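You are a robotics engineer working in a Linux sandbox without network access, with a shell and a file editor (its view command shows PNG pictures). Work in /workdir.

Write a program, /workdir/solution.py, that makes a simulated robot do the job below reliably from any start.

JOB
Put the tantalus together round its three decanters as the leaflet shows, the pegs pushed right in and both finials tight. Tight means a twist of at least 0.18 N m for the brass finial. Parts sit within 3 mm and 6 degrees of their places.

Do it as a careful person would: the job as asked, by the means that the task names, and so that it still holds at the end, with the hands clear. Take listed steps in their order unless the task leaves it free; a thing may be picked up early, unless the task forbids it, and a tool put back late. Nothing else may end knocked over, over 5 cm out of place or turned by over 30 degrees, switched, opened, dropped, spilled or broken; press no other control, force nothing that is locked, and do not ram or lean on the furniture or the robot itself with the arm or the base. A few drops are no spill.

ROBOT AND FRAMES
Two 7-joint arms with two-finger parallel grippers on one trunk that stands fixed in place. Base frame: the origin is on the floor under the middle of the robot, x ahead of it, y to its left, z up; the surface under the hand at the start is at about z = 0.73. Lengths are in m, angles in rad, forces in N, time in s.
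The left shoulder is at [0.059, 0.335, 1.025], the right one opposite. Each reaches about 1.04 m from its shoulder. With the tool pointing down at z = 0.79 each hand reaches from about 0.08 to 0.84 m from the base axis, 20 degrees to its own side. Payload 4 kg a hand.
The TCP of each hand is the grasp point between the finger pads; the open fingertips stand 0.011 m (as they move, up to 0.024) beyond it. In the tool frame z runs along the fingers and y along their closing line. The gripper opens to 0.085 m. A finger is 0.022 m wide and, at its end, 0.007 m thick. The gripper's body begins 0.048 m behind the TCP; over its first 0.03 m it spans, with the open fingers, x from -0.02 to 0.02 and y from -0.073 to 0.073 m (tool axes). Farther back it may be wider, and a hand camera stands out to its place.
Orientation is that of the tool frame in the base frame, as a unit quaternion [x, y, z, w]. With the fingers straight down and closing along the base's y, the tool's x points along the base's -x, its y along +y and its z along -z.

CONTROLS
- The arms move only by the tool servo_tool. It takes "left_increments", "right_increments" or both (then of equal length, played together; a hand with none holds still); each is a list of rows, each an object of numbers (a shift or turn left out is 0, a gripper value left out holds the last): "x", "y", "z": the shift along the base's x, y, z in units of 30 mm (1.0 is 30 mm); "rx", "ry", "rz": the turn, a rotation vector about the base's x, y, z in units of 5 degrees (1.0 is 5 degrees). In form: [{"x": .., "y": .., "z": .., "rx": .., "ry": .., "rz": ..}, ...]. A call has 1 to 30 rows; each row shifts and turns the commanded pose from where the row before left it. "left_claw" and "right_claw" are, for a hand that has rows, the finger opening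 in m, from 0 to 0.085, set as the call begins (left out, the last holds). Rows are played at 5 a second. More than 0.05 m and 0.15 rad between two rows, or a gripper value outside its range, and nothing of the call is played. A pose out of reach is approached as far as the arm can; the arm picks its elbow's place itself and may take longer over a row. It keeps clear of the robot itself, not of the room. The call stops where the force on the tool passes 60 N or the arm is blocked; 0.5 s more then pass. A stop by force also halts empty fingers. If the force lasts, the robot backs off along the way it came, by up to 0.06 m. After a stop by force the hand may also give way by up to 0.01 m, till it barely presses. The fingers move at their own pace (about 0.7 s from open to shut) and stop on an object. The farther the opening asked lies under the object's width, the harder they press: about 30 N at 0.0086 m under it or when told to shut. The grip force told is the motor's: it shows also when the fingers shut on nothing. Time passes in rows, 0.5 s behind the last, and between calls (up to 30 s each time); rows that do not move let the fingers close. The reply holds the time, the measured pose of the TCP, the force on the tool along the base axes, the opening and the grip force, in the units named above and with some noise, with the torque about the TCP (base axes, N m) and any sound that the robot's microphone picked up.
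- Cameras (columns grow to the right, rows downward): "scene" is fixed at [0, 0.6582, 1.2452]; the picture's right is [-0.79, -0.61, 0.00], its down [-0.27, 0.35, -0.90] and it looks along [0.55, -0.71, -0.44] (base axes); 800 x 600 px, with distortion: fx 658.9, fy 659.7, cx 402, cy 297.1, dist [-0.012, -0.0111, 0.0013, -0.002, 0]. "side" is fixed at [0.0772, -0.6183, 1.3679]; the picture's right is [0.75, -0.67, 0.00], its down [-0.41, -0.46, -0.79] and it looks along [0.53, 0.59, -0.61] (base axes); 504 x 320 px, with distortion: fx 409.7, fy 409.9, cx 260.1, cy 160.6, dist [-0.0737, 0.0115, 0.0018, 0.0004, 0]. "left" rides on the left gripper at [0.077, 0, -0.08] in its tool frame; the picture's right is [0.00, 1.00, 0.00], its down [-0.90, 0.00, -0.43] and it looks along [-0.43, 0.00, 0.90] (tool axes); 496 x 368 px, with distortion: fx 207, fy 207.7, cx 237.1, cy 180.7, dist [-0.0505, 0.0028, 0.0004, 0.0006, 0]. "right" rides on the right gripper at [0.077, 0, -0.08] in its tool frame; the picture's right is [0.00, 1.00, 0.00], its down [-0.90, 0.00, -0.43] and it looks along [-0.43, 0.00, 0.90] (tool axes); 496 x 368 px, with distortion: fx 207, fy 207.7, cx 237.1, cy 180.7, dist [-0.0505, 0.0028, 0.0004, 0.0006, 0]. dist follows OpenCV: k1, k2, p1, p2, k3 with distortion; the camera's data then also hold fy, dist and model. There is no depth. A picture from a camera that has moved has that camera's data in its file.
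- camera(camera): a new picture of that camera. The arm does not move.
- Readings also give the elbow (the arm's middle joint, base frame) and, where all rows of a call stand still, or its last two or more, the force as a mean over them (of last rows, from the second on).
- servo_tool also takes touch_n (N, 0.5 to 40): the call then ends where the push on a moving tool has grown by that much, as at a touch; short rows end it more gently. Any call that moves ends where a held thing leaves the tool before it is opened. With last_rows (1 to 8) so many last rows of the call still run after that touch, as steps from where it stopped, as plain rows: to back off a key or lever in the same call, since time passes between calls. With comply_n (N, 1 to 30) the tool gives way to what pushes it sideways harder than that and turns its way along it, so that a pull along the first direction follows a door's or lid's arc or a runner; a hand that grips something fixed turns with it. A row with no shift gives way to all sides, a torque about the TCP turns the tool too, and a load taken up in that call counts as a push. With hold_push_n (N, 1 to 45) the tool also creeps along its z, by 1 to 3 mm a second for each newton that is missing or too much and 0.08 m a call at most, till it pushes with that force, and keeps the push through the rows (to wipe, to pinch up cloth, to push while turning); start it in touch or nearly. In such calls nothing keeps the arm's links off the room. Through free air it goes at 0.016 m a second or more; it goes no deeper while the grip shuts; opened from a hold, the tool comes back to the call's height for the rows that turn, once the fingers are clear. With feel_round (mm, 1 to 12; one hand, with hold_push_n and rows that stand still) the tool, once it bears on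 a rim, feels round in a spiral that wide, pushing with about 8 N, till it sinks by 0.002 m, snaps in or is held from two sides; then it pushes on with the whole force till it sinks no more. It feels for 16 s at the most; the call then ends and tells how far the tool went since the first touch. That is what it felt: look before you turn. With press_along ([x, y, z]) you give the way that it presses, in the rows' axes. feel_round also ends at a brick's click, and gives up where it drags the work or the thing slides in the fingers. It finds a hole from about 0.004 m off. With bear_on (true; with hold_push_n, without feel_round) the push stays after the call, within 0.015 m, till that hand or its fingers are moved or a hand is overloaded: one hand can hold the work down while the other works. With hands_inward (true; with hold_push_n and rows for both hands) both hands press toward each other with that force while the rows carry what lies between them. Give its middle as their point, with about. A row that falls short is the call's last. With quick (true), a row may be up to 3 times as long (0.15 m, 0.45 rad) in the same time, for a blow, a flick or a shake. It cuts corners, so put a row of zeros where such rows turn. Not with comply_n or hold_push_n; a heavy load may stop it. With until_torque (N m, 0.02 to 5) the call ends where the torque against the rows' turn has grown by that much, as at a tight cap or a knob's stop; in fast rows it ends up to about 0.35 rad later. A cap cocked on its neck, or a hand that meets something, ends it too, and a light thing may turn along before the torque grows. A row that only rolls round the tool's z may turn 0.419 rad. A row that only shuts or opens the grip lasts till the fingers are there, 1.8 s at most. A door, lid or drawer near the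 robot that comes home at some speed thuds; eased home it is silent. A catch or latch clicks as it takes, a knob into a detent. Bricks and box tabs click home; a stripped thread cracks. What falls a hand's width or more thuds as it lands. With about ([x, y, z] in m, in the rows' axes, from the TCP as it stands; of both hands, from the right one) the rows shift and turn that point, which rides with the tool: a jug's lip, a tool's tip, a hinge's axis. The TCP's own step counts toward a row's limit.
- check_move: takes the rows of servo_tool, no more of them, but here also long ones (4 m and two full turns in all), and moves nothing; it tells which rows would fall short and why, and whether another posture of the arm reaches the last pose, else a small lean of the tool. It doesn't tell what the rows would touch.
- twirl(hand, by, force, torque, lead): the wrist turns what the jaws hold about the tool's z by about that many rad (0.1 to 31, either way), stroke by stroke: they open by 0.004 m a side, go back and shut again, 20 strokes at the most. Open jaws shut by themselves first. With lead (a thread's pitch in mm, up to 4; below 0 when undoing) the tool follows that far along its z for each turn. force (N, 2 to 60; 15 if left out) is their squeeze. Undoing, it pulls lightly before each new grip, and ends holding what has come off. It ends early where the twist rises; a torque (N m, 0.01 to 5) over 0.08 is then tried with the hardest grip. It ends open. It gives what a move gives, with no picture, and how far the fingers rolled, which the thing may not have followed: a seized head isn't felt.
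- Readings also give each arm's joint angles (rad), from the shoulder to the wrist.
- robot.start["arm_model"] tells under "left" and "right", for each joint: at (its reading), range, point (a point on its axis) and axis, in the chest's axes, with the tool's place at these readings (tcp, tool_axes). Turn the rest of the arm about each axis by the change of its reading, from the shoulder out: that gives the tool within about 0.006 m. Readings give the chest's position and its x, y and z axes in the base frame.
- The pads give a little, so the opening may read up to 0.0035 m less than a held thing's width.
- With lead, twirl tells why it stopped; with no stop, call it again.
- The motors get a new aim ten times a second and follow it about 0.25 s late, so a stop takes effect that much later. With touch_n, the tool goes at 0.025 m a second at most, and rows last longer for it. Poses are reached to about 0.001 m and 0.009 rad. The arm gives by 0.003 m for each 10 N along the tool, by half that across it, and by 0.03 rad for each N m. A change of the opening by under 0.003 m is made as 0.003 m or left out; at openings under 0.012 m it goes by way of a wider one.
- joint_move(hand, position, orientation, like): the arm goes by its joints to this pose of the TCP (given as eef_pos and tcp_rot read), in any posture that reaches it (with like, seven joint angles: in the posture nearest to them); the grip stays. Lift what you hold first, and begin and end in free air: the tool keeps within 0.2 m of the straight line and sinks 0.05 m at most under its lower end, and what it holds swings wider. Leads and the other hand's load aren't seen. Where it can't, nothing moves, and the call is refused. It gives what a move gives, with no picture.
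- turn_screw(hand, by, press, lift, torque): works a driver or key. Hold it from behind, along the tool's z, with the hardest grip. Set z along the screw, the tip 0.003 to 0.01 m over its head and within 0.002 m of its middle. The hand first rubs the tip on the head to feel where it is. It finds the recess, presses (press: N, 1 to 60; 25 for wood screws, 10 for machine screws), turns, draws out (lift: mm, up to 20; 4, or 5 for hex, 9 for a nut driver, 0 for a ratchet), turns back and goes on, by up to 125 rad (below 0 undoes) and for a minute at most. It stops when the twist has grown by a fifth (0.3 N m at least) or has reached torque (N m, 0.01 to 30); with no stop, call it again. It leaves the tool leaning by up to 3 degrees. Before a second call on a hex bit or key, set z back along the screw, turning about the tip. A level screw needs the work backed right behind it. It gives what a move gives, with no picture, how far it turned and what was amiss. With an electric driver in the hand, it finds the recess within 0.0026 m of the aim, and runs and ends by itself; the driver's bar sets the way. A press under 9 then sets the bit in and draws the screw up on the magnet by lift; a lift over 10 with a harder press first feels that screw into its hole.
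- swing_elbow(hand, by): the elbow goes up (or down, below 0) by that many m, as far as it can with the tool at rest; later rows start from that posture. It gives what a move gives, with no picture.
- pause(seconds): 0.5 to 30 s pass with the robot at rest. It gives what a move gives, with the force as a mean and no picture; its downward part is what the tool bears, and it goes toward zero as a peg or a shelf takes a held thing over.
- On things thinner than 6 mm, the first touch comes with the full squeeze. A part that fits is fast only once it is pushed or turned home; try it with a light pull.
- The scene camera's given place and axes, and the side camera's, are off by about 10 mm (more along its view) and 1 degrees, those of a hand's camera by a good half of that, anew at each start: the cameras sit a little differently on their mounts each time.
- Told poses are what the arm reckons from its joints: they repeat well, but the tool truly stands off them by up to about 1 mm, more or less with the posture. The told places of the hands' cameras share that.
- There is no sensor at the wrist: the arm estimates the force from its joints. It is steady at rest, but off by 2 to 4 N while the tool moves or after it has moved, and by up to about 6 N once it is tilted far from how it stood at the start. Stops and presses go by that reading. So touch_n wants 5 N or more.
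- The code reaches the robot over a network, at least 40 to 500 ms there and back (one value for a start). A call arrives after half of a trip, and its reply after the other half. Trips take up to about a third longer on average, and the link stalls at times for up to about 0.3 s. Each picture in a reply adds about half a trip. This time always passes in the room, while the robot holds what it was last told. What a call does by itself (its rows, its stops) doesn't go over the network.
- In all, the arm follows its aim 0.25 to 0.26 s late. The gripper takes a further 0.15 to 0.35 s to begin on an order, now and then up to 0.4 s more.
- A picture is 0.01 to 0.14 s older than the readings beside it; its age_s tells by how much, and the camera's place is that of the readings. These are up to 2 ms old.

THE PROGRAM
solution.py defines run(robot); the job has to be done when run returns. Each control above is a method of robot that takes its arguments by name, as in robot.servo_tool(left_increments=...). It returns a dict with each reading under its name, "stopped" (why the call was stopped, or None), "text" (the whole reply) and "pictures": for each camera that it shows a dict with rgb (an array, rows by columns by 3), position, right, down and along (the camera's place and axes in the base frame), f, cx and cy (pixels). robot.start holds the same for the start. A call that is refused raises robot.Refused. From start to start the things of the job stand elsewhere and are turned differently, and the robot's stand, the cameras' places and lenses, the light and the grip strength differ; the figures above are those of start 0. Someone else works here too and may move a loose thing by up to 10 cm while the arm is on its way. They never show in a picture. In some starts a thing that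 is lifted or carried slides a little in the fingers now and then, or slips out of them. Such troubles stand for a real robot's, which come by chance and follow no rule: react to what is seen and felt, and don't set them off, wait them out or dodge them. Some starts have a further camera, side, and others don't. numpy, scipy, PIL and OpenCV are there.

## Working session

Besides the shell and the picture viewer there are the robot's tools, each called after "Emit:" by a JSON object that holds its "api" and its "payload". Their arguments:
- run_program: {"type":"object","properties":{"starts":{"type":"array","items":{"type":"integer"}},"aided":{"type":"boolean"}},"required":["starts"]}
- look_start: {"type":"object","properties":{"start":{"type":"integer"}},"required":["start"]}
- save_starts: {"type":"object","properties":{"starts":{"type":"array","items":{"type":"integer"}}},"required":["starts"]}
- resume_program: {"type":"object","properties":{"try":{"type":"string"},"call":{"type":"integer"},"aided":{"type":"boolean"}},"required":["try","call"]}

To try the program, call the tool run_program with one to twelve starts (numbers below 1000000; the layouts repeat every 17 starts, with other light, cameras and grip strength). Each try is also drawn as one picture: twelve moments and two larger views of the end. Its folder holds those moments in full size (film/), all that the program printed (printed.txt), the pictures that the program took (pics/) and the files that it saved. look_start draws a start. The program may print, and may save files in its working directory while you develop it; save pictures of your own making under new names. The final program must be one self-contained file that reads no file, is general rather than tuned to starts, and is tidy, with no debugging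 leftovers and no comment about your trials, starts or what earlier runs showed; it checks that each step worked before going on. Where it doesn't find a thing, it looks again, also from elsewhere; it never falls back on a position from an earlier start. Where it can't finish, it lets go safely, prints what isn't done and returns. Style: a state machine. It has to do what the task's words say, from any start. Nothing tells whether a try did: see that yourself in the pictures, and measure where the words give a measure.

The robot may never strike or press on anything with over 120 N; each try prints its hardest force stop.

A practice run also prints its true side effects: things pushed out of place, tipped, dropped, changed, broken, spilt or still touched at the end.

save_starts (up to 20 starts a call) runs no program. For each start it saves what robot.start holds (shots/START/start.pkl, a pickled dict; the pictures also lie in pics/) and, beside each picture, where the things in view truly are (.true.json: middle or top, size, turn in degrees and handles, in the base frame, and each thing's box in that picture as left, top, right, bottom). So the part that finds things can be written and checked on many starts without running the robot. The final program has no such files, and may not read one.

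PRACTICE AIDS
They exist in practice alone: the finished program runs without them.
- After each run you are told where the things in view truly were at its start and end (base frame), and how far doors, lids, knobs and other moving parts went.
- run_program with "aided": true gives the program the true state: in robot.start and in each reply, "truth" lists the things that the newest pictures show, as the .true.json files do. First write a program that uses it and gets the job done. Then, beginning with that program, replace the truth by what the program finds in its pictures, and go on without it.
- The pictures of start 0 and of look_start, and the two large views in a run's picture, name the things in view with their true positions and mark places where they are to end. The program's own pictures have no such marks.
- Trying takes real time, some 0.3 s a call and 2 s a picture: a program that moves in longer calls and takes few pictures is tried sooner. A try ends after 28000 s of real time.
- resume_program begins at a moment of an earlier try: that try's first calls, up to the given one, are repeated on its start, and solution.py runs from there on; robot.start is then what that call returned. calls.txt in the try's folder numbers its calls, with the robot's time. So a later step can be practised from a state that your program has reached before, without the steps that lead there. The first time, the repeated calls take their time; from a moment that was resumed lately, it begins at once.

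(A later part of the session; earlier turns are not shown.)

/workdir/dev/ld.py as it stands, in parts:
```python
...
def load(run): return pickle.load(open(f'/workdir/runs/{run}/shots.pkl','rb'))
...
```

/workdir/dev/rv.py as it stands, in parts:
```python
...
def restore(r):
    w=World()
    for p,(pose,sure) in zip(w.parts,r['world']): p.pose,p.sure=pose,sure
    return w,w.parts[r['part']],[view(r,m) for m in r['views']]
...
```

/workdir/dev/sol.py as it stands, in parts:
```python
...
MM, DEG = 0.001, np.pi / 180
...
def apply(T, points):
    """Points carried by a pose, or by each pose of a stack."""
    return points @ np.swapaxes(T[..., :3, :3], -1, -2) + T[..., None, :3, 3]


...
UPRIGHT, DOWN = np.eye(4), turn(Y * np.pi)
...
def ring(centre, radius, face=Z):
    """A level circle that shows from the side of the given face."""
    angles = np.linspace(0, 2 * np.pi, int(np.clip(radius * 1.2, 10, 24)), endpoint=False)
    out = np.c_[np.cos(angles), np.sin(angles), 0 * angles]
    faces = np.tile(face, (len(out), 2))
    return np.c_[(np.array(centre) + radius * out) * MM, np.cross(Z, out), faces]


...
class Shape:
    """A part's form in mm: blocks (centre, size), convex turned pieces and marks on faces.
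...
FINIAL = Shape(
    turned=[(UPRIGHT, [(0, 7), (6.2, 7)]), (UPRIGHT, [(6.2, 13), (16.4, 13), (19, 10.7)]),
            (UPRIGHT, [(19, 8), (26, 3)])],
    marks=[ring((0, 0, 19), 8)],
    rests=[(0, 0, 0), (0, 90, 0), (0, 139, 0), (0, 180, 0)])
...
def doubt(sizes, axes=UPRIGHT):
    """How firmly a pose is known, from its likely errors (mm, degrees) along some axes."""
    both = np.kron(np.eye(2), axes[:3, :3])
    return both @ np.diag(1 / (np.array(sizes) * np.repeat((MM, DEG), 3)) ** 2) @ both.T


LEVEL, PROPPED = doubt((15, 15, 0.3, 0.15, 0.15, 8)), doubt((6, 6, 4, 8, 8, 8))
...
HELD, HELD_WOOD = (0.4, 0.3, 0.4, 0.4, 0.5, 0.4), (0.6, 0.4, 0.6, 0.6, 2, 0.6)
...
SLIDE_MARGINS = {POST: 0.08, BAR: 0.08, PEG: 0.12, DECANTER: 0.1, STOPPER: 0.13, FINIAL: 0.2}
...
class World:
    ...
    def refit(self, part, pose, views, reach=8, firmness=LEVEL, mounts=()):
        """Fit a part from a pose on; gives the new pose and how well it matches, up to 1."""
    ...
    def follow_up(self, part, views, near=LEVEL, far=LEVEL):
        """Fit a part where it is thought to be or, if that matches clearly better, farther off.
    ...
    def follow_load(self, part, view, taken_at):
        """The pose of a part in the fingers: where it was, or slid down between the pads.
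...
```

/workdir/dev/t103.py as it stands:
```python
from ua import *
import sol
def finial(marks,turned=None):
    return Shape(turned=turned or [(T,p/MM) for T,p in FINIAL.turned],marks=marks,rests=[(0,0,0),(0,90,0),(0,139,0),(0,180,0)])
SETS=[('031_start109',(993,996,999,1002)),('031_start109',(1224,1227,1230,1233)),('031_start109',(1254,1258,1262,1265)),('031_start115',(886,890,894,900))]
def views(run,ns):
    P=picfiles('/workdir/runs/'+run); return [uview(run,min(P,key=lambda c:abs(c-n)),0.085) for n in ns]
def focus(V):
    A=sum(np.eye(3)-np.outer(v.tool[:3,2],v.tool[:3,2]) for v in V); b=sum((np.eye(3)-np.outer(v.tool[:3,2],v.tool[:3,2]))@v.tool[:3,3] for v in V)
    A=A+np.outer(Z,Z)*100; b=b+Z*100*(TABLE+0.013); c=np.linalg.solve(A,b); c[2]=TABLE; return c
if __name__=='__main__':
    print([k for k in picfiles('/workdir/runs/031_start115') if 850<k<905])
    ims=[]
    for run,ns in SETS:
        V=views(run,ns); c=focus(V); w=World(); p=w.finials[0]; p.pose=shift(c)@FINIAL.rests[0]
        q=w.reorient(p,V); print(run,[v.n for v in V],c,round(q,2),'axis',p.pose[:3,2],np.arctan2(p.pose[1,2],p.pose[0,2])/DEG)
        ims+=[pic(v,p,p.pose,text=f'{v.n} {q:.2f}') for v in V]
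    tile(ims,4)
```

```bash
cd /workdir && cat dev/t100.py; echo ------; cat dev/t104.py; echo -----; cat dev/hook.py; echo ----; cat dev/ed.py; ls /tmp/fin.pkl
```

```text
from rv import *
import os
out=[]
for f in sorted(glob.glob('/workdir/runs/02[3-9]*/fits.pkl')):
    d=os.path.dirname(f)
    if not os.path.isdir(d+'/pics'): continue
    W=World()
    for r in records(os.path.basename(d)):
        if W.parts[r['part']].name!='finial' or not r['truth']: continue
        c=apply(r['pose'],FINIAL.middle)[0]
        L=[t for t in r['truth'] if t['name']=='brass finial']
        if not L: continue
        t=min(L,key=lambda t:norm(c-t['centre'])); r['t']=t; out.append(r)
pickle.dump(out,open('/tmp/fin.pkl','wb'))
for kind in ('follow','load'):
    E=np.array([(apply(r['pose'],FINIAL.middle)[0]-r['t']['centre'])@r['views'][-1][3][:3,:3]/MM for r in out if r['kind']==kind and r['t']['tilt']<3 and r['views'][-1][3][2,2]<-0.99 and (kind=='load' or r['t']['centre'][2]<0.8)])
    print(kind,len(E),np.percentile(E,[1,5,25,50,75,95,99],axis=0).T.round(1))
print(sum(r['t']['tilt']>30 for r in out if r['kind']=='follow'))
------
from t103 import *
from scipy.optimize import minimize
S=[views(*s) for s in (SETS[0],SETS[2],('031_start115',(888,894,897,900)))]
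def make(x):
    rc,hc,R,h1,h2,r2,r3,r4,rh=x
    return finial([ring((0,0,h2),r3),ring((0,0,0),rc,-Z),ring((0,0,0),rh,-Z)],[(UPRIGHT,[(0,rc),(hc,rc)]),(UPRIGHT,[(hc,R),(h1,R),(h2,r2)]),(UPRIGHT,[(h2,r3),(26,r4)])])
x=[8.5,6.2,13,16.4,19,10.7,8,3,2.6]; sh=make(x); G=[]
for V in S:
    c=focus(V); w=World(); p=Part('f',sh,'brass'); F=[]
    for rest in sh.rests:
        for h in headings(sh,rest,16):
            F.append(w.refit(p,w.refit(p,shift(c)@h@rest,V)[0],V,4))
    F.sort(key=lambda f:-f[1]); print([(round(np.arccos(f[0][2,2].clip(-1,1))/DEG),round(np.arctan2(f[0][1,2],f[0][0,2])/DEG),round(float(f[1]),2)) for f in F[:14]])
    G.append((F[0][0],doubt((3,3,1,3,3,3)),V,[]))
print(fitdims(make,x,G,prior=1.0))
-----
import pickle, time, traceback, os, resource
np.set_printoptions(suppress=True, precision=1, linewidth=250, legacy='1.25')
_MD = np.repeat((MM, DEG), 3)
_NAMES = {'plinth': 'tantalus plinth', 'post': 'end post', 'bar': 'locking bar', 'peg': 'brass peg', 'finial': 'brass finial', 'leaflet': 'tantalus leaflet'}
class _Robot:
    def __init__(s, robot):
        s.r = robot; s.start = robot.start; s.Refused = robot.Refused; s.n = 0; s.t = robot.start.get('time', 0); s.truth = []; s.last = None
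        s.f = open('log.txt', 'w', buffering=1); s.depth = 0
    def log(s, *a): print(f'{s.n:4d} {s.t:6.0f} ' + ' ' * s.depth, *a, file=s.f)
    def __getattr__(s, name):
        def call(**k):
            s.n += 1
            if name == 'swing_elbow': before = (s.last or s.start)[k['hand'] + '_joint angles']
            try: r = getattr(s.r, name)(**k)
            except s.Refused as e: s.log('REFUSED', name, e); raise
            if 'time' in r: s.t = r['time']
            if name == 'camera': s.truth = r.get('truth') or []
            elif name == 'check_move':
                for key in r:
                    if 'fall short' in key: s.log('  short:', key, str(r[key])[:230])
            else:
                s.last = r
                if r.get('stopped') and 'as much as' not in r['stopped']: s.log('STOPPED', r['stopped'][:150])
                for key in r:
                    if 'sound' in key or 'hear' in key: s.log('SOUND', r[key])
                if name == 'swing_elbow': s.log('SWING', k['hand'], np.round(before, 2).tolist(), '->', np.round(r[k['hand'] + '_joint angles'], 2).tolist(), 'elbow', np.round(r[k['hand'] + '_elbow'], 3).tolist(), r.get('stopped'))
                if name == 'joint_move': s.log('JOINT_MOVE', r[k['hand'] + '_joint angles'])
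                if name == 'twirl': s.log('twirl', k['by'], r.get('fingers rolled'), r.get('strokes'), 'z', r[k['hand'] + '_eef_pos'], 'M', r[k['hand'] + '_moment'], 'F', r[k['hand'] + '_force'], 'w', r[k['hand'] + '_width'])
            return r
        return call
def _err(R, part, pose):
    c = apply(pose, part.shape.middle * (1, 1, 29 / 27.75) if part.shape is BAR else part.shape.middle)[0]
    L = [t for t in R.truth if t['name'] == _NAMES.get(part.name, part.name)]
    if not L: return ''
    t = min(L, key=lambda t: norm(c - t['centre']))
    return f"err {(c - t['centre']) / MM} tilt {np.arccos(np.clip(pose[2, 2], -1, 1)) / DEG:.0f}/{t.get('tilt', 0)}" + (f" yaw {np.arctan2(pose[1, 0], pose[0, 0]) / DEG:.1f}/{t['yaw']}" if not part.shape.round and pose[2, 2] > 0.9 else '')
def _st(arm): return str((arm.state / _MD).round().astype(int))
def _traced(name, show=lambda *a, **k: '', after=None):
    f = getattr(Job, name)
    def g(self, *a, **k):
        R = self.robot; R.log(name.upper() if name in _STATES else name, show(self, *a, **k)); R.depth += 1
        try:
            r = f(self, *a, **k)
            if after: R.log('->', after(self, r, *a, **k))
            return r
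        except Setback as e:
            if name in _STATES: R.log('SETBACK', e)
            raise
        finally: R.depth -= 1
    setattr(Job, name, g)
_STATES = 'survey review seek make_room posts move_plinth pegs decanters stoppers bar finials check recover give_up finish'.split()
for _n in _STATES: _traced(_n, lambda s: f'cpu {time.process_time():.0f}', (lambda s, r: '\n' + '\n'.join(f'      {p.name} {p.sure} ' + (f'{p.centre / MM} ' + _err(s.robot.everything(), p, p.pose) if p.pose is not None else '') for p in s.world.parts)) if _n == 'survey' else None)
_traced('take', lambda s, arm, part, leg: f"{part.name} {arm.hand} {(to_states(arm.hand, leg.take) / _MD).round()} -> {(to_states(arm.hand, leg.leave) / _MD).round()} {'stop' if leg.stop is not None else ''}", lambda s, r, arm, *a: f'w {arm.width / MM:.1f} F {arm.force}')
_traced('put_down'); _traced('put_anywhere'); _traced('insert'); _traced('feed'); _traced('back_up', after=lambda s, r, stay, *a: f'{_st(stay)} F {stay.force}'); _traced('drive_home'); _traced('tighten'); _traced('press_on_top'); _traced('line_up')
_traced('measure', after=lambda s, r, *a: f'out {r / MM:.1f}')
_traced('lower', lambda s, arm, goal: f'F {arm.force}', lambda s, r, arm, goal: f'{between(goal, arm.pose) / _MD} F {arm.force}')
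_traced('push', lambda s, arm, ahead, distance, limit, stay=None: f'{distance / MM:.1f} lim {limit}', lambda s, r, *a: f'gone {r[0] / MM:.1f} {r[1]:.0f}')
_traced('look_round', after=lambda s, r, *a: f'{len(r)} views')
_play = Job.play
def _logged_play(self, paths, claw=None, still=2, **o):
    start = {arm: arm.pose for arm in paths}
    r = _play(self, paths, claw, still, **o)
    if still == 3 and any(paths.values()): self.robot.log('   ', ' | '.join(f'{arm.hand[0]} {between(start[arm], arm.pose)[:3] / MM} F {arm.force}' for arm in paths))
    return r
Job.play = _logged_play
_follow = Job.follow
def _logged_follow(self, arm, path, claw=None):
    t = self.robot.t; _follow(self, arm, path, claw)
    tw = wound(posture(arm.hand, arm.pose)[3], arm.twist)
    self.robot.log(f'go {arm.hand[0]} {_st(arm)} n{len(path)} {self.robot.t - t:.0f}s twist {arm.twist / DEG:.0f}/{tw / DEG:.0f} bend {posture(arm.hand, arm.pose)[2]:.2f} q {self.robot.last[arm.hand + "_joint angles"]}' + (f' OFF {(arm.state - path[-1]) / _MD}' if stride(arm.state - path[-1]) > 4 * MM else ''))
Job.follow = _logged_follow
_look = Job.look
def _logged_look(self, arm):
    v = _look(self, arm); R = self.robot; v.meta = (R.n, arm.hand, v.told, v.tool, arm.width); v.truth = R.truth
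    for t in R.truth:
        R.all = [u for u in R.all if u['name'] != t['name'] or norm(np.subtract(u['centre'], t['centre'])) > 0.01] + [t]
    return v
Job.look = _logged_look
def _everything(R):
    class E: truth = R.all
    return E
_Robot.everything = _everything; _Robot.all = []
def _record(kind, part, prior, pose, quality, views, world, extra=None):
    J = _JOB[0]
    pickle.dump(dict(n=J.robot.n, kind=kind, part=world.parts.index(part), prior=prior, pose=pose, quality=quality, views=[v.meta for v in views], mounts={h: a.mount.copy() for h, a in J.arms.items()}, lights=dict(J.lights), world=[(p.pose, p.sure) for p in world.parts], extra=extra, truth=views[-1].truth if views else None), _FITS); _FITS.flush()
_follow_up = World.follow_up
def _logged_follow_up(self, part, views, near=LEVEL, far=LEVEL):
    pose, q = _follow_up(self, part, views, near, far); R = _JOB[0].robot
    held = [a for a in _JOB[0].arms.values() if a.load is part]
    _record('follow', part, part.pose, pose, q, views, self, (near, far))
    R.log(f"fit {part.name}{' held' if held else ''} q {q:.2f} x{len(views)} d {between(part.pose @ shift(part.shape.middle), pose @ shift(part.shape.middle)) / _MD}", _err(R, part, pose))
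    return pose, q
World.follow_up = _logged_follow_up
_follow_load = World.follow_load
def _logged_follow_load(self, part, view, taken_at):
    pose = _follow_load(self, part, view, taken_at); R = _JOB[0].robot
    _record('load', part, part.pose, pose, 1, [view], self, taken_at)
    R.log(f"fit {part.name} held q 1.00 x1 d {between(part.pose @ shift(part.shape.middle), pose @ shift(part.shape.middle)) / _MD}", _err(R, part, pose))
    return pose
World.follow_load = _logged_follow_load
_find_upright = World.find_upright
def _logged_find_upright(self, part, prior, views):
    old = part.pose; _find_upright(self, part, prior, views); R = _JOB[0].robot; pose = part.pose
    _record('upright', part, prior, pose, float(pose is not old), views, self, (None, None))
    R.log(f"host {part.name} {'ok' if pose is not old else 'UNSEEN'} x{len(views)} d {between(prior, pose) / _MD}", _err(R, part, pose))
World.find_upright = _logged_find_upright
_JOB = []
def run(robot):
    global _FITS
    _FITS = open('fits.pkl', 'wb')
    job = Job(_Robot(robot)); _JOB.append(job)
    try: job.run()
    except Exception:
        job.robot.log(traceback.format_exc()); print(traceback.format_exc()[-600:])
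    print(f'time {job.robot.t:.0f} calls {job.robot.n} cpu {time.process_time():.0f} mem {resource.getrusage(0).ru_maxrss // 1024}')
----
import glob
def sub(a,b,f=None):
    F=[g for g in sorted(glob.glob('/workdir/src/*.py')) if (f is None or g.split('/')[-1].startswith(f)) and a in open(g).read()]
    assert len(F)==1,(F,a)
    s=open(F[0]).read(); assert s.count(a)==1,(s.count(a),a); open(F[0],'w').write(s.replace(a,b))
/tmp/fin.pkl
```

```bash
cd /workdir/dev && cat rv.py; echo ----; cat t103.py; echo ---; cat ua.py; echo ---; cat mock.py | head -150
```

```text
from util import *
def records(run):
    d=glob.glob(f'/workdir/runs/{run}')[0]; R=[]
    with open(d+'/fits.pkl','rb') as f:
        while True:
            try: r=pickle.load(f); r['dir']=d; R.append(r)
            except EOFError: return R
            if len(r['world'])==17: r['world'].insert(4,(None,False)); r['part']+=r['part']>=4
@functools.cache
def picfiles(d):
    calls=[int(l.split()[0]) for l in open(d+'/calls.txt') if l.split()[-1]=='camera']
    F=sorted((f for f in glob.glob(d+'/pics/*.png') if not os.path.basename(f).startswith('000')),key=lambda f:int(os.path.basename(f).split('_')[0]))
    return dict(zip(calls,F))
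def view(r,meta):
    n,hand,told,tool,width=meta
    f=picfiles(r['dir'])[n]; p=json.load(open(f[:-4]+'.json')); p['rgb']=cv2.imread(f)[...,::-1]
    v=View(p,r['mounts'][hand],tool,width); v.told=told; v.sort_colours(r['lights'][hand]); v.n=n; return v
def restore(r):
    w=World()
    for p,(pose,sure) in zip(w.parts,r['world']): p.pose,p.sure=pose,sure
    return w,w.parts[r['part']],[view(r,m) for m in r['views']]
def shot(r,sc=3,half=70,names=None,full=False,k=-1,gam=0.6):
    w,p,V=restore(r); p.pose=r['pose']; v=V[k]; im=canvas(v,sc,gam)
    for q in [p]+[q for q in w.around(p) if names and any(n in q.name for n in names)]:
        t=Trace(v,q.shape,q.pose,w.around(q),3)
        if len(t.local):
            o,wt=t.match(1.0); ok=(wt>0.2)&(abs(o)<0.9); dots(im,t.pixels[ok],sc,(0,255,0)); dots(im,t.pixels[~ok],sc,(255,0,255))
    im=im if full else crop(im,v,p.centre,half,sc).copy()
    cv2.putText(im,f"{r['n']} {p.name} {r['quality'] or 0:.2f}",(4,14),0,0.5,(255,255,255)); return im
def find(R,n,name=''):
    W=World(); return [r for r in R if r['n']==n and name in W.parts[r['part']].name][0]
def tile(ims,cols):
    ims=list(ims); ims+=[0*ims[0]]*(-len(ims)%cols); cv2.imwrite('/workdir/view/a.png',np.vstack([np.hstack(ims[i:i+cols]) for i in range(0,len(ims),cols)]))
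def survey_views(R,r,a,b):
    cit={}
    for q in R:
        for (n,hand,told,tool,width) in q['views']: cit[hand]=inv(tool)@told
    V=[]
    for n,f in picfiles(r['dir']).items():
        if a<=n<=b:
            hand='left' if 'left' in f else 'right'; told=camera_pose(json.load(open(f[:-4]+'.json')))
            V.append(view(r,(n,hand,told,told@inv(cit.get(hand,list(cit.values())[0])),0.085)))
    return V
if __name__=='__main__':
    R=records(sys.argv[1]); half=int(sys.argv[2]); ims=[]
    for a in sys.argv[3:]:
        n,name,*more=a.split(':'); ims.append(shot(find(R,int(n),name),sc=2 if half==0 else max(1,round(200/half)),half=half,names=more,full=half==0))
    tile(ims,min(len(ims),2 if half==0 else 4))
----
from ua import *
import sol
def finial(marks,turned=None):
    return Shape(turned=turned or [(T,p/MM) for T,p in FINIAL.turned],marks=marks,rests=[(0,0,0),(0,90,0),(0,139,0),(0,180,0)])
SETS=[('031_start109',(993,996,999,1002)),('031_start109',(1224,1227,1230,1233)),('031_start109',(1254,1258,1262,1265)),('031_start115',(886,890,894,900))]
def views(run,ns):
    P=picfiles('/workdir/runs/'+run); return [uview(run,min(P,key=lambda c:abs(c-n)),0.085) for n in ns]
def focus(V):
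    A=sum(np.eye(3)-np.outer(v.tool[:3,2],v.tool[:3,2]) for v in V); b=sum((np.eye(3)-np.outer(v.tool[:3,2],v.tool[:3,2]))@v.tool[:3,3] for v in V)
    A=A+np.outer(Z,Z)*100; b=b+Z*100*(TABLE+0.013); c=np.linalg.solve(A,b); c[2]=TABLE; return c
if __name__=='__main__':
    print([k for k in picfiles('/workdir/runs/031_start115') if 850<k<905])
    ims=[]
    for run,ns in SETS:
        V=views(run,ns); c=focus(V); w=World(); p=w.finials[0]; p.pose=shift(c)@FINIAL.rests[0]
        q=w.reorient(p,V); print(run,[v.n for v in V],c,round(q,2),'axis',p.pose[:3,2],np.arctan2(p.pose[1,2],p.pose[0,2])/DEG)
        ims+=[pic(v,p,p.pose,text=f'{v.n} {q:.2f}') for v in V]
    tile(ims,4)
---
"""views of unaided runs, with mounts from a replayed survey"""
from sv import *
_m=pickle.load(open('/tmp/fin.pkl','rb'))[0]['views'][0]; CAMT=inv(_m[3])@_m[2]
@functools.cache
def calib(run):
    f=f'/tmp/calib_{run}.pkl'
    if not os.path.exists(f):
        j=Replay(run); j.slots=[]
        try: j.survey()
        except Setback as e: print(run,e)
        pickle.dump((j.M,j.lights),open(f,'wb'))
    return pickle.load(open(f,'rb'))
def uview(run,n,width=0.044):
    M,L=calib(run); f=picfiles('/workdir/runs/'+run)[n]; h='left' if 'left' in f else 'right'
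    p=json.load(open(f[:-4]+'.json')); p['rgb']=cv2.imread(f)[...,::-1]
    p0=json.load(open(f'/workdir/runs/{run}/pics/000_{h}.json')) if os.path.exists(f'/workdir/runs/{run}/pics/000_{h}.json') else None
    v=View(p,M[h],camera_pose(p)@inv(CAMT),width); v.sort_colours(L[h]); v.n=n; return v
def ontable(v,px,z=0.013):
    pose=v.pose; d=pose[:3,:3]@np.r_[(np.array(px)-v.centre)/v.focal,1]; return pose[:3,3]+d*(TABLE+z-pose[2,3])/d[2]
def pic(v,part,pose,half=30,sc=5,text=''):
    im=canvas(v,sc,0.6); t=Trace(v,part.shape,pose,[],3)
    if len(t.local):
        o,wt=t.match(1.0); ok=(wt>0.2)&(abs(o)<0.9); dots(im,t.pixels[ok],sc,(0,255,0)); dots(im,t.pixels[~ok],sc,(255,0,255))
    im=crop(im,v,apply(pose,part.shape.middle)[0],half,sc).copy(); cv2.putText(im,text,(4,14),0,0.5,(255,255,255)); return im
---
from t15 import *
import traceback
class Refused(Exception): pass
class Fake:
    Refused=Refused
    def __init__(s,n):
        s.start=pickle.load(open(f'/workdir/shots/{n}/start.pkl','rb')); s.t=0; s.calls=0
        s.pose={h:toolof(s.start,h) for h in HANDS}; s.w={h:0.085 for h in HANDS}
        s.tw={h:np.pi-OUTWARD[h]*s.start[h+'_joint angles'][6] for h in HANDS}; s.want=None; s.worst=1; s.f={h:np.zeros(3) for h in HANDS}
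    def reply(s,stopped=None):
        r={'stopped':stopped,'time':s.t}
        for h in HANDS:
            r[h+'_eef_pos']=s.pose[h][:3,3]; r[h+'_tcp_rot']=Rotation.from_matrix(s.pose[h][:3,:3]).as_quat(); r[h+'_width']=s.w[h]
            r[h+'_joint angles']=[1,1,0,1,1,1]+[(np.pi-s.tw[h])*OUTWARD[h]]; r[h+'_force']=s.f[h]
        return r
    def servo_tool(s,**k):
        s.calls+=1; n=0
        for h in HANDS:
            rows=k.get(h+'_increments',[]); assert len(rows)<=30
            if h+'_increments' in k: assert rows
            t=0
            for row in rows:
                m=np.array([row.get(a,0) for a in ('x','y','z','rx','ry','rz')])*ROW_UNITS
                if norm(m[:3])>0.05 or norm(m[3:])>0.15: raise Refused(f'row {m}')
                s.pose[h]=moved(s.pose[h],m); s.tw[h]=wound(posture(h,s.pose[h])[3],s.tw[h])
                t+=max(0.2,norm(m[:3])/0.025 if 'touch_n' in k else 0)
                s.worst=min(s.worst,leeway(h,to_states(h,s.pose[h],s.tw[h])))
            n=max(n,t)
            if h+'_claw' in k: s.w[h]=k[h+'_claw'] or s.want or 0
        s.t+=n+0.8
        return s.reply()
    def swing_elbow(s,**k): return s.reply()
    def check_move(s,**k):
        for v in k.values(): assert len(v)<=30
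        s.t+=0.3; return {}
    def twirl(s,hand,by,**k): s.t+=by*5; s.w[hand]=0.038; return {'fingers rolled':by,**s.reply('the twist at the wrist rose to the torque asked for' if by>5 else None)}
class Mock(Job):
    def __init__(s,n,verbose):
        s.n=n; super().__init__(Fake(n)); s.world=world(n); s.steps=leaflet(s.world); s.v=verbose; s.legs=[]; s.world.follow_up=lambda part,*a:(part.pose,1)
    def survey(s):
        for p in s.world.parts: p.sure=True
        return 'make_room'
    def see(s,arm): s.robot.t+=0.5; return None
    def spot(s,part,views,within=0): pass
    def seek(s): return s.survey()
    def track(s,arm,view): pass
    def locate(s,slot,views): return slot.place(s.world.plinth.pose)
    def measure(s,slot,views):
        if slot.part.shape is FINIAL and getattr(s,'tight',0): slot.out=0
        slot.part.pose=s.locate(slot,views)@shift(Z*np.sign(slot.depth)*slot.out)
        return slot.out
    def tighten(s,slot): s.tight=1; super().tighten(slot); s.tight=0
    def check(s):
        s.look_round(s.world.plinth.centre+0.1*Z,0.2); return 'finish'
    def lower(s,arm,goal): s.slide(arm,goal,4*MM,touch_n=7); return True
    def push(s,arm,ahead,distance,limit,stay=None):
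        d=distance-(7*MM if limit>25 or limit==20 else 6*MM if limit==22 else 0)
        s.slide(arm,shift(ahead*d)@arm.pose); s.robot.t+=d/0.002; return d,limit+1 if limit>21 else 10
    def take(s,arm,part,leg):
        s.robot.want=leg.width
        s.legs.append(f"{part.name.split()[-1][:3]}{arm.hand[0].upper()}{'*' if leg.stop is not None else ''}")
        if s.v: print('  take',part.name,arm.hand,(to_states(arm.hand,leg.take)/MD).round(),'->',(to_states(arm.hand,leg.leave)/MD).round(),'stop' if leg.stop is not None else '',round(s.robot.t),round(time.time()-T0))
        try: super().take(arm,part,leg)
        finally: s.robot.want=None
    def move_plinth(s):
        s.robot.want=None; return super().move_plinth()
if __name__=='__main__':
    ns=[int(a) for a in sys.argv[1:] if a!='v']
    for n in ns:
        T0=time.time(); m=Mock(n,'v' in sys.argv)
        try: m.run()
        except Exception: print(traceback.format_exc(limit=-1)[-200:])
        print(f'== {n}: sim {m.robot.t:.0f} s, calls {m.robot.calls}, cpu {time.time()-T0:.0f}, leeway {m.robot.worst:.2f}',' '.join(m.legs),dict(m.setbacks),flush=True)
```

```bash
cd /workdir/dev && cat > t105.py <<'E'
from rv import *
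import sol
OLD=FINIAL
NEW=Shape(turned=[(UPRIGHT,[(0,9),(6.4,9)]),(UPRIGHT,[(6.4,13),(16.8,13),(20.5,8.9)]),(UPRIGHT,[(20.5,7.8),(26,2.9)])],
          marks=[ring((0,0,20.5),7.8),ring((0,0,0),9,-Z),ring((0,0,0),3.3,-Z)],rests=[(0,0,0),(0,90,0),(0,139,0),(0,180,0)])
MIX=Shape(turned=[(UPRIGHT,[(0,9),(6.2,9)]),(UPRIGHT,[(6.2,13),(16.4,13),(19,10.7)]),(UPRIGHT,[(19,8),(26,3)])],
          marks=[ring((0,0,19),8),ring((0,0,0),9,-Z),ring((0,0,0),3.3,-Z)],rests=[(0,0,0),(0,90,0),(0,139,0),(0,180,0)])
for s in (NEW,MIX): SLIDE_MARGINS[s]=SLIDE_MARGINS[OLD]
R=pickle.load(open('/tmp/fin.pkl','rb'))
R=[r for r in R if r['t']['tilt']<3 and len(r['views'])<3]
print(len(R))
out={}
for r in R[::2]:
    w,p,V=restore(r); kind=r['kind']+('' if r['kind']=='load' else 'T' if r['t']['centre'][2]<0.8 else 'S')
    for name,sh in (('old',OLD),('new',NEW),('mix',MIX)):
        p.shape=sh; p.pose=r['prior']
        if r['kind']=='load': pose=w.follow_load(p,V[0],r['extra']); q=w.refit(p,pose,V,3,doubt(HELD,V[0].tool))[1]
        else:
            near,far=[LEVEL if np.allclose(x,LEVEL) else x for x in r['extra']]
            pose,q=w.follow_up(p,V,near,far)
        out.setdefault((kind,name),[]).append(np.r_[(apply(pose,sh.middle)[0]-r['t']['centre'])@V[-1].tool[:3,:3]/MM,q])
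for k in sorted(out):
    E=np.array(out[k]); print(k,len(E),'mean',E.mean(0).round(2),'sd',E.std(0).round(2),'max',abs(E[:,:3]).max(0).round(1),'qmin',E[:,3].min().round(2))
E
time python3 t105.py
```

```text
825Traceback (most recent call last):
  File "/workdir/dev/t105.py", line 14, in <module>
    w,p,V=restore(r); kind=r['kind']+('' if r['kind']=='load' else 'T' if r['t']['centre'][2]<0.8 else 'S')
          ~~~~~~~^^^
  File "/workdir/dev/rv.py", line 21, in restore
    return w,w.parts[r['part']],[view(r,m) for m in r['views']]
                                 ~~~~^^^^^
  File "/workdir/dev/rv.py", line 16, in view
    f=picfiles(r['dir'])[n]; p=json.load(open(f[:-4]+'.json')); p['rgb']=cv2.imread(f)[...,::-1]
      ~~~~~~~~~~~~~~~~~~^^^
KeyError: 347

real	0m43.085s
user	0m41.867s
sys	0m0.936s
```

```bash
cd /workdir/dev && sed -i "s/^R=\[r for r in R if r\['t'\]\['tilt'\]<3 and len(r\['views'\])<3\]/R=[r for r in R if r['t']['tilt']<3 and len(r['views'])<3 and all(m[0] in picfiles(r['dir']) for m in r['views'])]/" t105.py && time python3 t105.py
```

```text
806
('followS', 'mix') 47 mean [3.38 6.46 3.57 0.79] sd [15.46 29.83 22.53  0.13] max [ 76.8 148.2 110.7] qmin 0.24
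('followS', 'new') 47 mean [3.52 6.45 3.59 0.82] sd [15.32 29.84 22.58  0.14] max [ 76.4 148.1 110.9] qmin 0.23
('followS', 'old') 47 mean [3.39 6.45 3.52 0.79] sd [15.45 29.84 22.54  0.13] max [ 76.8 148.2 110.7] qmin 0.25
('followT', 'mix') 159 mean [-0.29 -0.02 -0.01  0.75] sd [0.67 0.58 0.24 0.09] max [2.7 2.1 2.8] qmin 0.51
('followT', 'new') 159 mean [-0.13 -0.   -0.01  0.78] sd [0.68 0.57 0.29 0.08] max [3.5 2.  3.5] qmin 0.49
('followT', 'old') 159 mean [-0.24 -0.02 -0.02  0.76] sd [0.69 0.58 0.28 0.09] max [3.3 2.1 3.4] qmin 0.55
('load', 'mix') 197 mean [-0.13  0.03 -0.3   0.76] sd [0.8  0.48 1.11 0.09] max [3.7 1.7 6.9] qmin 0.51
('load', 'new') 197 mean [-0.09  0.02 -0.24  0.74] sd [0.81 0.48 1.07 0.08] max [3.9 1.8 6.7] qmin 0.46
('load', 'old') 197 mean [-0.11  0.04 -0.29  0.77] sd [0.81 0.48 1.11 0.09] max [3.7 1.7 6.9] qmin 0.54
real	1m57.238s
user	1m53.841s
sys	0m2.685s
```

```bash
cd /workdir && for f in runs/02[4-9]*/log.txt; do awk -v F=$(basename $(dirname $f)) '/ BAR /{b=1} / FINIALS| RECOVER/{b=0} b&&/ insert/{i=1} b&&i&&/ lower /{getline; l=$0; getline; m=$0; sub(/.*-> /,"",l); sub(/ F .*/,"",l); sub(/.* x1 /,"",m); print F, l, m} b&&/-> out/{print "      ", $NF; i=0}' $f; done | cut -c1-170 | head -90
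```

```text
024_start22 [ 0.4  0.2  0.1  0.   0.  -0. ] d [-0.  -0.4  0.3 -0.3  0.5  0. ] err [-0.8 -0.2  0. ] tilt 1/0 yaw 89.4/-90.0
       0.5
024_start28 [-0.3  0.4 -0.9 -0.1 -0.1 -0.1] d [ 0.2 -0.5  0.4 -0.3  0.3  0.2] err [ 0.  -0.5 -0.5] tilt 0/0 yaw 89.7/-90.0
       -0.7
024_start29 [-0.3  0.2  0.6 -0.2 -0.1 -0.3] d [0. 0. 0. 0. 0. 0.] err [ 0.1 -0.5  0.5] tilt 0/0 yaw -94.9/-95.0
       -0.3
024_start31 [ 0.  -0.1 -0.8  0.3 -0.2  0.2] d [-0.2  0.1  0.1 -0.4  0.2  0.1] err [ 0.   1.2 -0.5] tilt 0/0 yaw -85.9/-86.0
       -0.2
024_start32 [-0.6  0.   0.4  0.1 -0.3  0.3] d [-0.1  0.1  0.2  0.1  0.1  0. ] err [-0.1 -0.4  0.7] tilt 0/0 yaw 79.5/-100.0
       -0.9
025_start19 [-0.2  0.6  0.2  0.   0.  -0.1] d [-0.1  0.   0.  -0.2  0.3  0.2] err [-0.1 -0.1  0.4] tilt 0/0 yaw 77.7/78.0
       -0.8
025_start21 [ 0.5  0.7 -0.4  0.1 -0.   0.1] d [-0.  -0.1  0.1  0.  -0.2 -0.1] err [-1.2 -0.3 -0. ] tilt 0/0 yaw -91.2/-91.0
       -0.0
025_start26 [-0.2  0.3 -1.1 -0.   0.  -0.1] d [-0.2  0.1  0.4 -0.   0.3 -0. ] err [-0.7  1.3 -0.4] tilt 0/0 yaw -89.2/91.0
       0.9
025_start34 [ 0.2 -0.2  2.1  0.2  0.  -0.2] d [-0.1 -0.   0.1  0.9  0.1  0.2] err [-0.2  0.   1.8] tilt 1/0 yaw -97.6/-98.0
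       -1.1
025_start35 [ 0.2  0.1 -0.2  0.1 -0.1  0. ] d [ 0.   0.1  0.   0.  -0.   0.1] err [-0.5  0.7  0. ] tilt 0/0 yaw 94.0/94.0
       0.6
025_start36 [ 0.1 -0.   0.7  0.3 -0.2  0.1] d [-0.1  0.1  0.2 -0.7  0.4  0.2] err [ 0.6 -1.1  0.2] tilt 0/0 yaw -100.9/79.0
       -0.6
025_start38 [-0.9  0.3 -0.   0.2 -0.4  0.2] d [-0.1 -0.   0.1 -0.1  0.1 -0. ] err [ 0.  -0.2  0.2] tilt 0/0 yaw -87.7/-88.0
       -0.2
025_start39 [ 0.2 -0.3  0.3  0.3 -0.4 -0.1] d [ 0.2  0.2 -0.1  0.  -0.1  0.1] err [-0.1 -0.6  0. ] tilt 0/0 yaw -89.6/-90.0
       0.3
026_start35 [ 0.   0.5  0.3 -0.  -0.3 -0. ] d [-0.1  0.   0.   0.1  0.3  0. ] err [-0.2  0.5  0.6] tilt 0/0 yaw 93.7/94.0
       0.1
026_start41 [ 0.1 -0.4  0.4 -0.2 -0.   0. ] d [-0.1  0.2 -0.1  0.3  0.2  0.1] err [-0.  -0.7  0.5] tilt 0/0 yaw -103.4/76.0
       0.0
026_start44 [ 0.2 -0.5  1.2 -0.1 -0.2 -0. ] d [ 0.1  0.3 -0.3  0.6  0.1  0.2] err [ 0.6 -0.2  0.9] tilt 1/0 yaw -91.0/-92.0
       -0.6
026_start45 [ 0.2  0.5  0.2 -0.   0.   0.3] d [-0.1  0.2  0.2  0.2  0.1 -0.1] err [ 0.1 -0.5  0.6] tilt 0/0 yaw 88.2/-92.0
       0.5
026_start46 [ 0.4  0.6 -0.1 -0.1  0.  -0.1] d [-0.1  0.1  0.2 -0.   0.2 -0.1] err [0.1 0.2 0.4] tilt 0/0 yaw -93.2/-93.0
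       -0.3
026_start47 [-0.3 -0.  -0.1 -0.  -0.4  0.2] d [-0.2 -0.1 -0.1 -0.   0.3  0. ] err [ 0.1  0.8 -0.2] tilt 0/0 yaw 92.3/93.0
       0.5
027_start42 [ 0.5  0.2  0.1  0.  -0.2  0. ] d [ 0.1  0.2 -0.2 -0.2 -0.2 -0. ] err [ 0.5  0.4 -0.2] tilt 0/0 yaw 91.1/-89.0
       -0.5
027_start43 [ 0.   0.2 -0.6  0.3 -0.3  0.1] d [-0.1 -0.1  0.  -0.2 -0.2 -0.1] err [ 0.2  0.1 -0.4] tilt 1/0 yaw 87.6/-92.0
       -0.2
027_start48 [ 0.4  0.3  0.4  0.2 -0.   0.2] d [-0.   0.1 -0.1 -0.1  0.2 -0.1] err [ 0.7 -0.1 -0.2] tilt 0/0 yaw -86.8/-87.0
       0.7
027_start49 [-0.   0.1 -0.2 -0.1  0.  -0.1] d [-0.1 -0.1 -0.  -0.   0.2 -0.1] err [-0.3 -0.8  0.2] tilt 0/0 yaw -100.6/-101.0
       -0.3
027_start50 [ 0.9 -0.1 -0.7  0.4 -0.1  0.1] d [-0.1  0.3 -0.1 -0.   0.6  0.3] err [-0.1 -0.1 -0.5] tilt 1/0 yaw 89.1/89.0
       -0.0
027_start51 [-0.7  0.3  0.1  0.3 -0.1 -0.1] d [-0.2 -0.1 -0.  -0.3  0.4  0.2] err [-0.  -0.2 -0.1] tilt 0/0 yaw 83.3/83.0
       -0.3
027_start52 [-0.1 -0.2 -0.1  0.1  0.2 -0.2] d [-0.   0.2  0.1 -0.1 -0.2  0. ] err [ 0.1 -0.5 -0.2] tilt 0/0 yaw 92.3/92.0
       -0.4
027_start53 [-0.5 -0.5  0.5  0.1 -0.2 -0.3] d [-0.2 -0.   0.  -0.3  0.5  0.3] err [-1.1  1.2  0.4] tilt 0/0 yaw 74.1/74.0
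       -0.0
028_start54 [ 0.6  0.4  2.8  0.2 -0.   0.1] d [-0.2 -0.3 -0.  -0.7  0.6  0.3] err [ 0.8 -1.2  2.5] tilt 1/0 yaw -99.7/-100.0
       -0.3
028_start55 [ 0.7 -0.3  0.2  0.3 -0.2 -0.2] d [-0.1 -0.2  0.3 -0.  -0.2 -0.2] err [ 0.7 -0.4  0.3] tilt 0/0 yaw -92.7/87.0
       0.3
028_start56 [ 0.4 -0.  -0.  -0.  -0.3  0.1] d [-0.1  0.1  0.1  0.1  0.3  0.1] err [-0.2  0.2  0.6] tilt 0/0 yaw 90.6/-89.0
       -0.5
028_start57 [-0.4  0.1  0.7  0.3 -0.3 -0.2] d [ 0.  -0.3 -0.2 -0.3 -0.  -0.2] err [0.  0.7 0.5] tilt 0/0 yaw -87.2/-87.0
       -0.4
028_start58 [ 0.2  0.2  0.3 -0.3  0.1  0.2] d [ 0.  -0.1  0.2  0.2 -0.2  0.2] err [ 0.4 -0.4  0.3] tilt 0/0 yaw 78.2/78.0
       -0.8
028_start59 [ 0.  -0.  -0.6 -0.1 -0.  -0.1] d [ 0.1  0.  -0.2 -0.5  0.1  0. ] err [ 0.3  0.3 -1.3] tilt 1/0 yaw 89.3/-90.0
       -0.2
028_start61 [ 0.2  0.2 -0.2 -0.2  0.   0. ] d [-0.1  0.1 -0.2  0.3  0.1 -0. ] err [ 0.1  0.3 -0.1] tilt 0/0 yaw 88.5/-92.0
       -0.8
028_start62 [-0.4  0.5  0.2  0.  -0.   0. ] d [ 0.1 -0.1 -0.3 -0.   0.2 -0. ] err [ 0.2 -0.2  0.4] tilt 0/0 yaw 88.2/-92.0
       0.0
029_start60 [ 0.1 -0.3 -0.1  0.1  0.2 -0.1] d [ 0.  -0.1  0.  -0.1 -0.1 -0. ] err [-1.   0.3  0.2] tilt 0/0 yaw 89.1/-91.0
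       0.0
029_start63 [ 0.2 -0.2  0.2  0.3 -0.   0.1] d [-0.1 -0.   0.1 -0.4  0.5  0.1] err [-0.2  0.4  0.4] tilt 0/0 yaw -93.7/-94.0
       -0.4
029_start64 [ 0.7 -0.1  0.   0.3  0.  -0.1] d [-0.1 -0.3  0.2 -0.7  0.5  0.2] err [-0.  -0.4 -0. ] tilt 1/0 yaw -89.4/91.0
       -0.8
029_start65 [ 0.1  0.2 -0.2  0.2 -0.1  0.1] d [ 0.1 -0.   0.  -0.1  0.2 -0. ] err [-0.3 -0.5 -0.2] tilt 0/0 yaw 92.7/-87.0
       0.7
029_start66 [ 0.5 -0.3  0.  -0.   0.2  0.2] d [ 0.1 -0.2 -0.2 -0.1 -0.1 -0. ] err [ 0.7 -0.2 -0.2] tilt 0/0 yaw 81.8/-98.0
       -0.5
029_start67 [ 0.3  0.3 -0.5  0.6 -0.2  0.2] d [-0.1  0.   0.1 -0.3  0.2 -0. ] err [ 0.3 -0.3 -0.7] tilt 0/0 yaw -90.3/90.0
       -0.2
```

```bash
cd /workdir/dev && cat > t106.py <<'E'
from rv import *
R=pickle.load(open('/tmp/fin.pkl','rb'))
R=[r for r in R if r['kind']=='load' and r['t']['centre'][2]>0.97 and r['views'][-1][3][2,2]<-0.99]
E=np.array([(apply(r['pose'],FINIAL.middle)[0]-r['t']['centre'])@r['views'][-1][3][:3,:3]/MM for r in R])
print(len(E),E.mean(0),E.std(0),np.corrcoef(E.T)[0,2],np.polyfit(E[:,2],E[:,0],1))
for r,e in zip(R,E):
    if abs(e[2])>1.5 or abs(e[0])>1.5: print(os.path.basename(r['dir']),r['n'],e.round(1),r['t']['tilt'])
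E
python3 t106.py; cd ..; for f in runs/02[6-9]*/log.txt; do awk -v F=$(basename $(dirname $f)) '/ FINIALS /{b=1} / CHECK| RECOVER/{b=0} b&&/ insert/{i=1; printf "\n%s:", F} b&&i&&/ lower /{getline; l=$0; sub(/.*-> \[/,"",l); split(l,a," "); printf " %s", a[3]} b&&/twirl/{i=0}' $f; done | tr '\n' ' ' | cut -c1-2000
```

```text
259 [ 0.23 -0.   -0.91] [1.15 0.48 1.96] -0.8470041440209652 [-0.5  -0.22]
025_start39 920 [-1.8  0.   0.1] 0
025_start39 930 [-1.8  0.2  0. ] 1
025_start39 1047 [ 2.1 -0.5 -4.4] 6
025_start39 1052 [ 1.8 -0.2 -3.5] 7
025_start39 1063 [ 1.3 -0.2 -4.3] 6
025_start39 1067 [ 2.  -0.4 -4.4] 7
025_start39 1076 [ 2.   0.1 -4. ] 6
025_start39 1081 [ 1.5 -0.2 -4.7] 6
025_start39 1094 [ 1.5 -0.2 -4.3] 6
025_start39 1099 [ 2.  -0.9 -4.3] 7
025_start39 1104 [ 1.6 -0.6 -4.1] 6
025_start39 1109 [ 1.8 -0.8 -4.5] 6
025_start39 1121 [ 2.4 -0.5 -4.9] 6
025_start39 1126 [ 2.   0.3 -5.1] 7
025_start39 1131 [ 1.6 -0.2 -4.6] 7
025_start39 1136 [ 1.9 -0.2 -5.2] 7
025_start39 1149 [ 2.1 -0.3 -5.5] 6
025_start39 1154 [ 2.1 -0.1 -4.7] 6
025_start39 1159 [ 2.  -1.  -4.8] 6
025_start39 1172 [ 2.2 -0.8 -5.6] 6
025_start39 1177 [ 2.7 -0.  -5.1] 7
025_start39 1182 [ 2.3 -0.5 -5.1] 8
025_start39 1187 [ 2.5 -0.2 -5.4] 8
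025_start39 1200 [ 2.1 -0.1 -5.4] 6
025_start39 1205 [ 2.6 -0.6 -5.6] 7
025_start39 1218 [ 3.  -0.8 -5.4] 6
025_start39 1221 [ 2.5 -0.8 -6.1] 6
025_start39 1227 [ 3.2 -0.1 -5.9] 6
025_start39 1232 [ 3.5 -0.6 -5.9] 7
025_start39 1241 [ 3.  -0.  -6.4] 6
025_start39 1246 [ 3.3 -0.6 -5.9] 6
025_start39 1251 [ 2.9 -0.9 -5.7] 6
025_start39 1256 [ 3.  -0.9 -6.3] 6
025_start39 1269 [ 3.2 -0.3 -6.6] 5
025_start39 1274 [ 3.  -0.8 -6.4] 6
025_start39 1278 [ 3.3 -1.  -6.2] 7
025_start39 1287 [ 3.6  0.1 -7. ] 5
025_start39 1292 [ 3.4 -0.1 -6.6] 6
025_start39 1305 [ 3.9 -0.6 -6.3] 5
025_start39 1310 [ 3.5 -0.2 -6.5] 6
025_start39 1313 [ 3.4 -0.7 -6.9] 7
027_start53 1116 [-1.5  0.7  0.3] 0
028_start61 905 [ 0.7  0.6 -1.6] 0
028_start61 910 [ 0.8 -0.  -1.7] 1
028_start61 915 [-0.2  0.8 -1.5] 0
 026_start35: -0.1 026_start35: 0.5 026_start41: 0.2 026_start41: 0.3 026_start44: -0.1 026_start44: -0.2 026_start45: -0.1 026_start45: 0.2 026_start46: -0.5 026_start46: 0. 026_start47: -0.1 026_start47: 0.3 027_start42: -0.1 027_start42: 0.4 027_start43: 0.3 027_start43: 0.1 027_start48: -0.4 027_start48: -0.4 027_start49: 0.3 027_start49: 0.3 027_start50: 4.6 0. 027_start50: 0.6 027_start51: -0.1 027_start51: 0.2 027_start52: 5. 5.7 0.6 027_start52: 0.2 027_start53: -0.1 027_start53: -0.2 028_start54: -0.4 028_start54: -0.2 028_start55: -0.3 028_start55: 0.3 028_start56: -0.2 028_start56: 0.2 028_start57: -0.1 028_start57: -0. 028_start58: 0. 028_start58: 0. 028_start59: 5.1 5.2 0.4 028_start59: 0.4 028_start61: 0.9 028_start61: -0.4 028_start62: 0. 028_start62: 0.2 029_start60: 0.3 029_start60: 0. 029_start63: -0.3 029_start63: -0. 029_start64: 4.9 0.1 029_start64: 0.1 029_start65: 0. 029_start65: -0. 029_start66: -0.2 029_start66: 0.2 029_start67: -0.1 029_start67: 0.2
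```

```bash
cd /workdir && for s in 030_start103 030_start107 031_start109 031_start112 031_start114 031_start115; do echo "== $s"; head -12 runs/$s/printed.txt | cut -c1-150; done; sed -n '/^def find_path/,$p' src/d_paths.py; grep -n "^def \|^[A-Z_, ]* = " src/d_paths.py
```

```text
== 030_start103
finials: the finial does not go in
The tantalus is together.
== 030_start107
pegs: the peg is not seen in its place
review: the right arm fell short of its goal
stoppers: the red stopper is not seen in its place
bar: the bar does not sit right
The tantalus is together.
== 031_start109
posts: the post slipped out of the fingers
posts: the hands don't get at the post
finials: the finial slipped out of the fingers
finials: the left arm fell short of its goal
finials: the grip shut on nothing
The tantalus is together.
== 031_start112
make_room: the bar is not where it was
make_room: the bar slipped out of the fingers
The tantalus is together.
== 031_start114
make_room: the bar slipped out of the fingers
The tantalus is together.
== 031_start115
finials: the finial slipped out of the fingers
finials: the grip shut on nothing
survey: not found: finial
survey: not found: finial
survey: not found: finial
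survey: not found: finial
survey: not found: finial
survey: not found: finial
survey: not found: finial
survey: not found: finial
survey: not found: finial
survey: not found: finial
def find_path(hand, start, goal, spheres, obstacles, bounds=None):
    """The states at the corners of a quick, clear path between two states, or None.

    The path gives things a wide berth, except in the lanes that lead from and to its ends.
    It has its corners within the bounds, which are the least and the greatest x and y.
    """
    ends = np.array([start, goal])
    least_leeway = min(leeway(hand, start) - 0.02, 0)

    def room(states):
        tools = to_poses(states)
        return np.minimum(gaps(spheres, tools, obstacles), headroom(spheres, tools))

    end_gaps = room(ends) - 1.5 * MM

    def allowed(states):
        away = stride(states[:, None] - ends)
        lane = np.maximum(end_gaps, BERTH / 2) + 0.2 * (away - 0.15).clip(0)
        wanted = np.minimum(end_gaps + 0.2 * away, lane).min(1).clip(max=BERTH)
        fine = leeway(hand, states) >= least_leeway
        if fine.any():
            fine[fine] = room(states[fine]) >= wanted[fine]
        return fine

    def joined(a, b):
        states = np.linspace(a, b, int(stride(b - a) / (12 * MM)) + 3)
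        return allowed(states[2::5]).all() and allowed(states).all()

    if joined(*ends):
        return ends
    if not allowed(ends[1:]).all():
        return None
    nodes = waypoints(hand, *ends)
    if bounds is not None:
        nodes[:, :2] = nodes[:, :2].clip(np.minimum(bounds[0], ends[:, :2].min(0) - BERTH),
                                         np.maximum(bounds[1], ends[:, :2].max(0) + BERTH))
    nodes = nodes[allowed(nodes)]
    for way in (1, -1) if end_gaps[0] <= end_gaps[1] else (-1, 1):
        path = link_up(np.vstack([ends[::way], nodes]), joined)
        if path is not None:
            return path[::way]
    return None


def link_up(nodes, joined):
    """A short chain of joined states from the first of some to the second, or None."""
    steps = nodes[:, None] - nodes
    costs = np.hypot(norm(steps[..., :3], axis=-1), 0.25 * norm(steps[..., 3:], axis=-1)) + 0.1
    np.fill_diagonal(costs, 0)
    spent, came_from = {0: 0.0}, {}
    offers = np.full(costs.shape, np.inf)
    offers[0, 2:] = costs[0, 2:] + 1.3 * costs[2:, 1]
    for _ in range(800):
        i, j = np.unravel_index(offers.argmin(), offers.shape)
        if np.isinf(offers[i, j]):
            break
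        offers[i, j] = np.inf
        if joined(nodes[i], nodes[j]):
            spent[j], came_from[j] = spent[i] + costs[i, j], i
            offers[j] = spent[j] + costs[j] + 1.3 * costs[:, 1]
            offers[:, list(spent)] = np.inf
            if j == 1:
                chain = [1]
                while chain[0]:
                    chain.insert(0, came_from[chain[0]])
                return nodes[chain]
    return None
5:SHOULDERS = {hand: np.array([0.06, 0.335 * OUTWARD[hand], 1.025]) for hand in HANDS}
6:UPPER_ARM, FOREARM, WRIST = 0.4208, 0.3143, 0.3095
7:BERTH = 20 * MM
10:def reach(hand, tools):
19:def posture(hand, tools):
27:def skeleton(hand, tools):
35:def to_poses(states):
41:def wound(angle, near):
46:def to_states(hand, tools, twist=None):
58:def leeway(hand, states):
67:def headroom(spheres, tools):
72:def gaps(spheres, tools, obstacles):
89:def effort(hand, tools, ways, spheres, obstacles, least_gap=2.5 * MM):
106:def waypoints(hand, start, goal):
119:def find_path(hand, start, goal, spheres, obstacles, bounds=None):
163:def link_up(nodes, joined):
```

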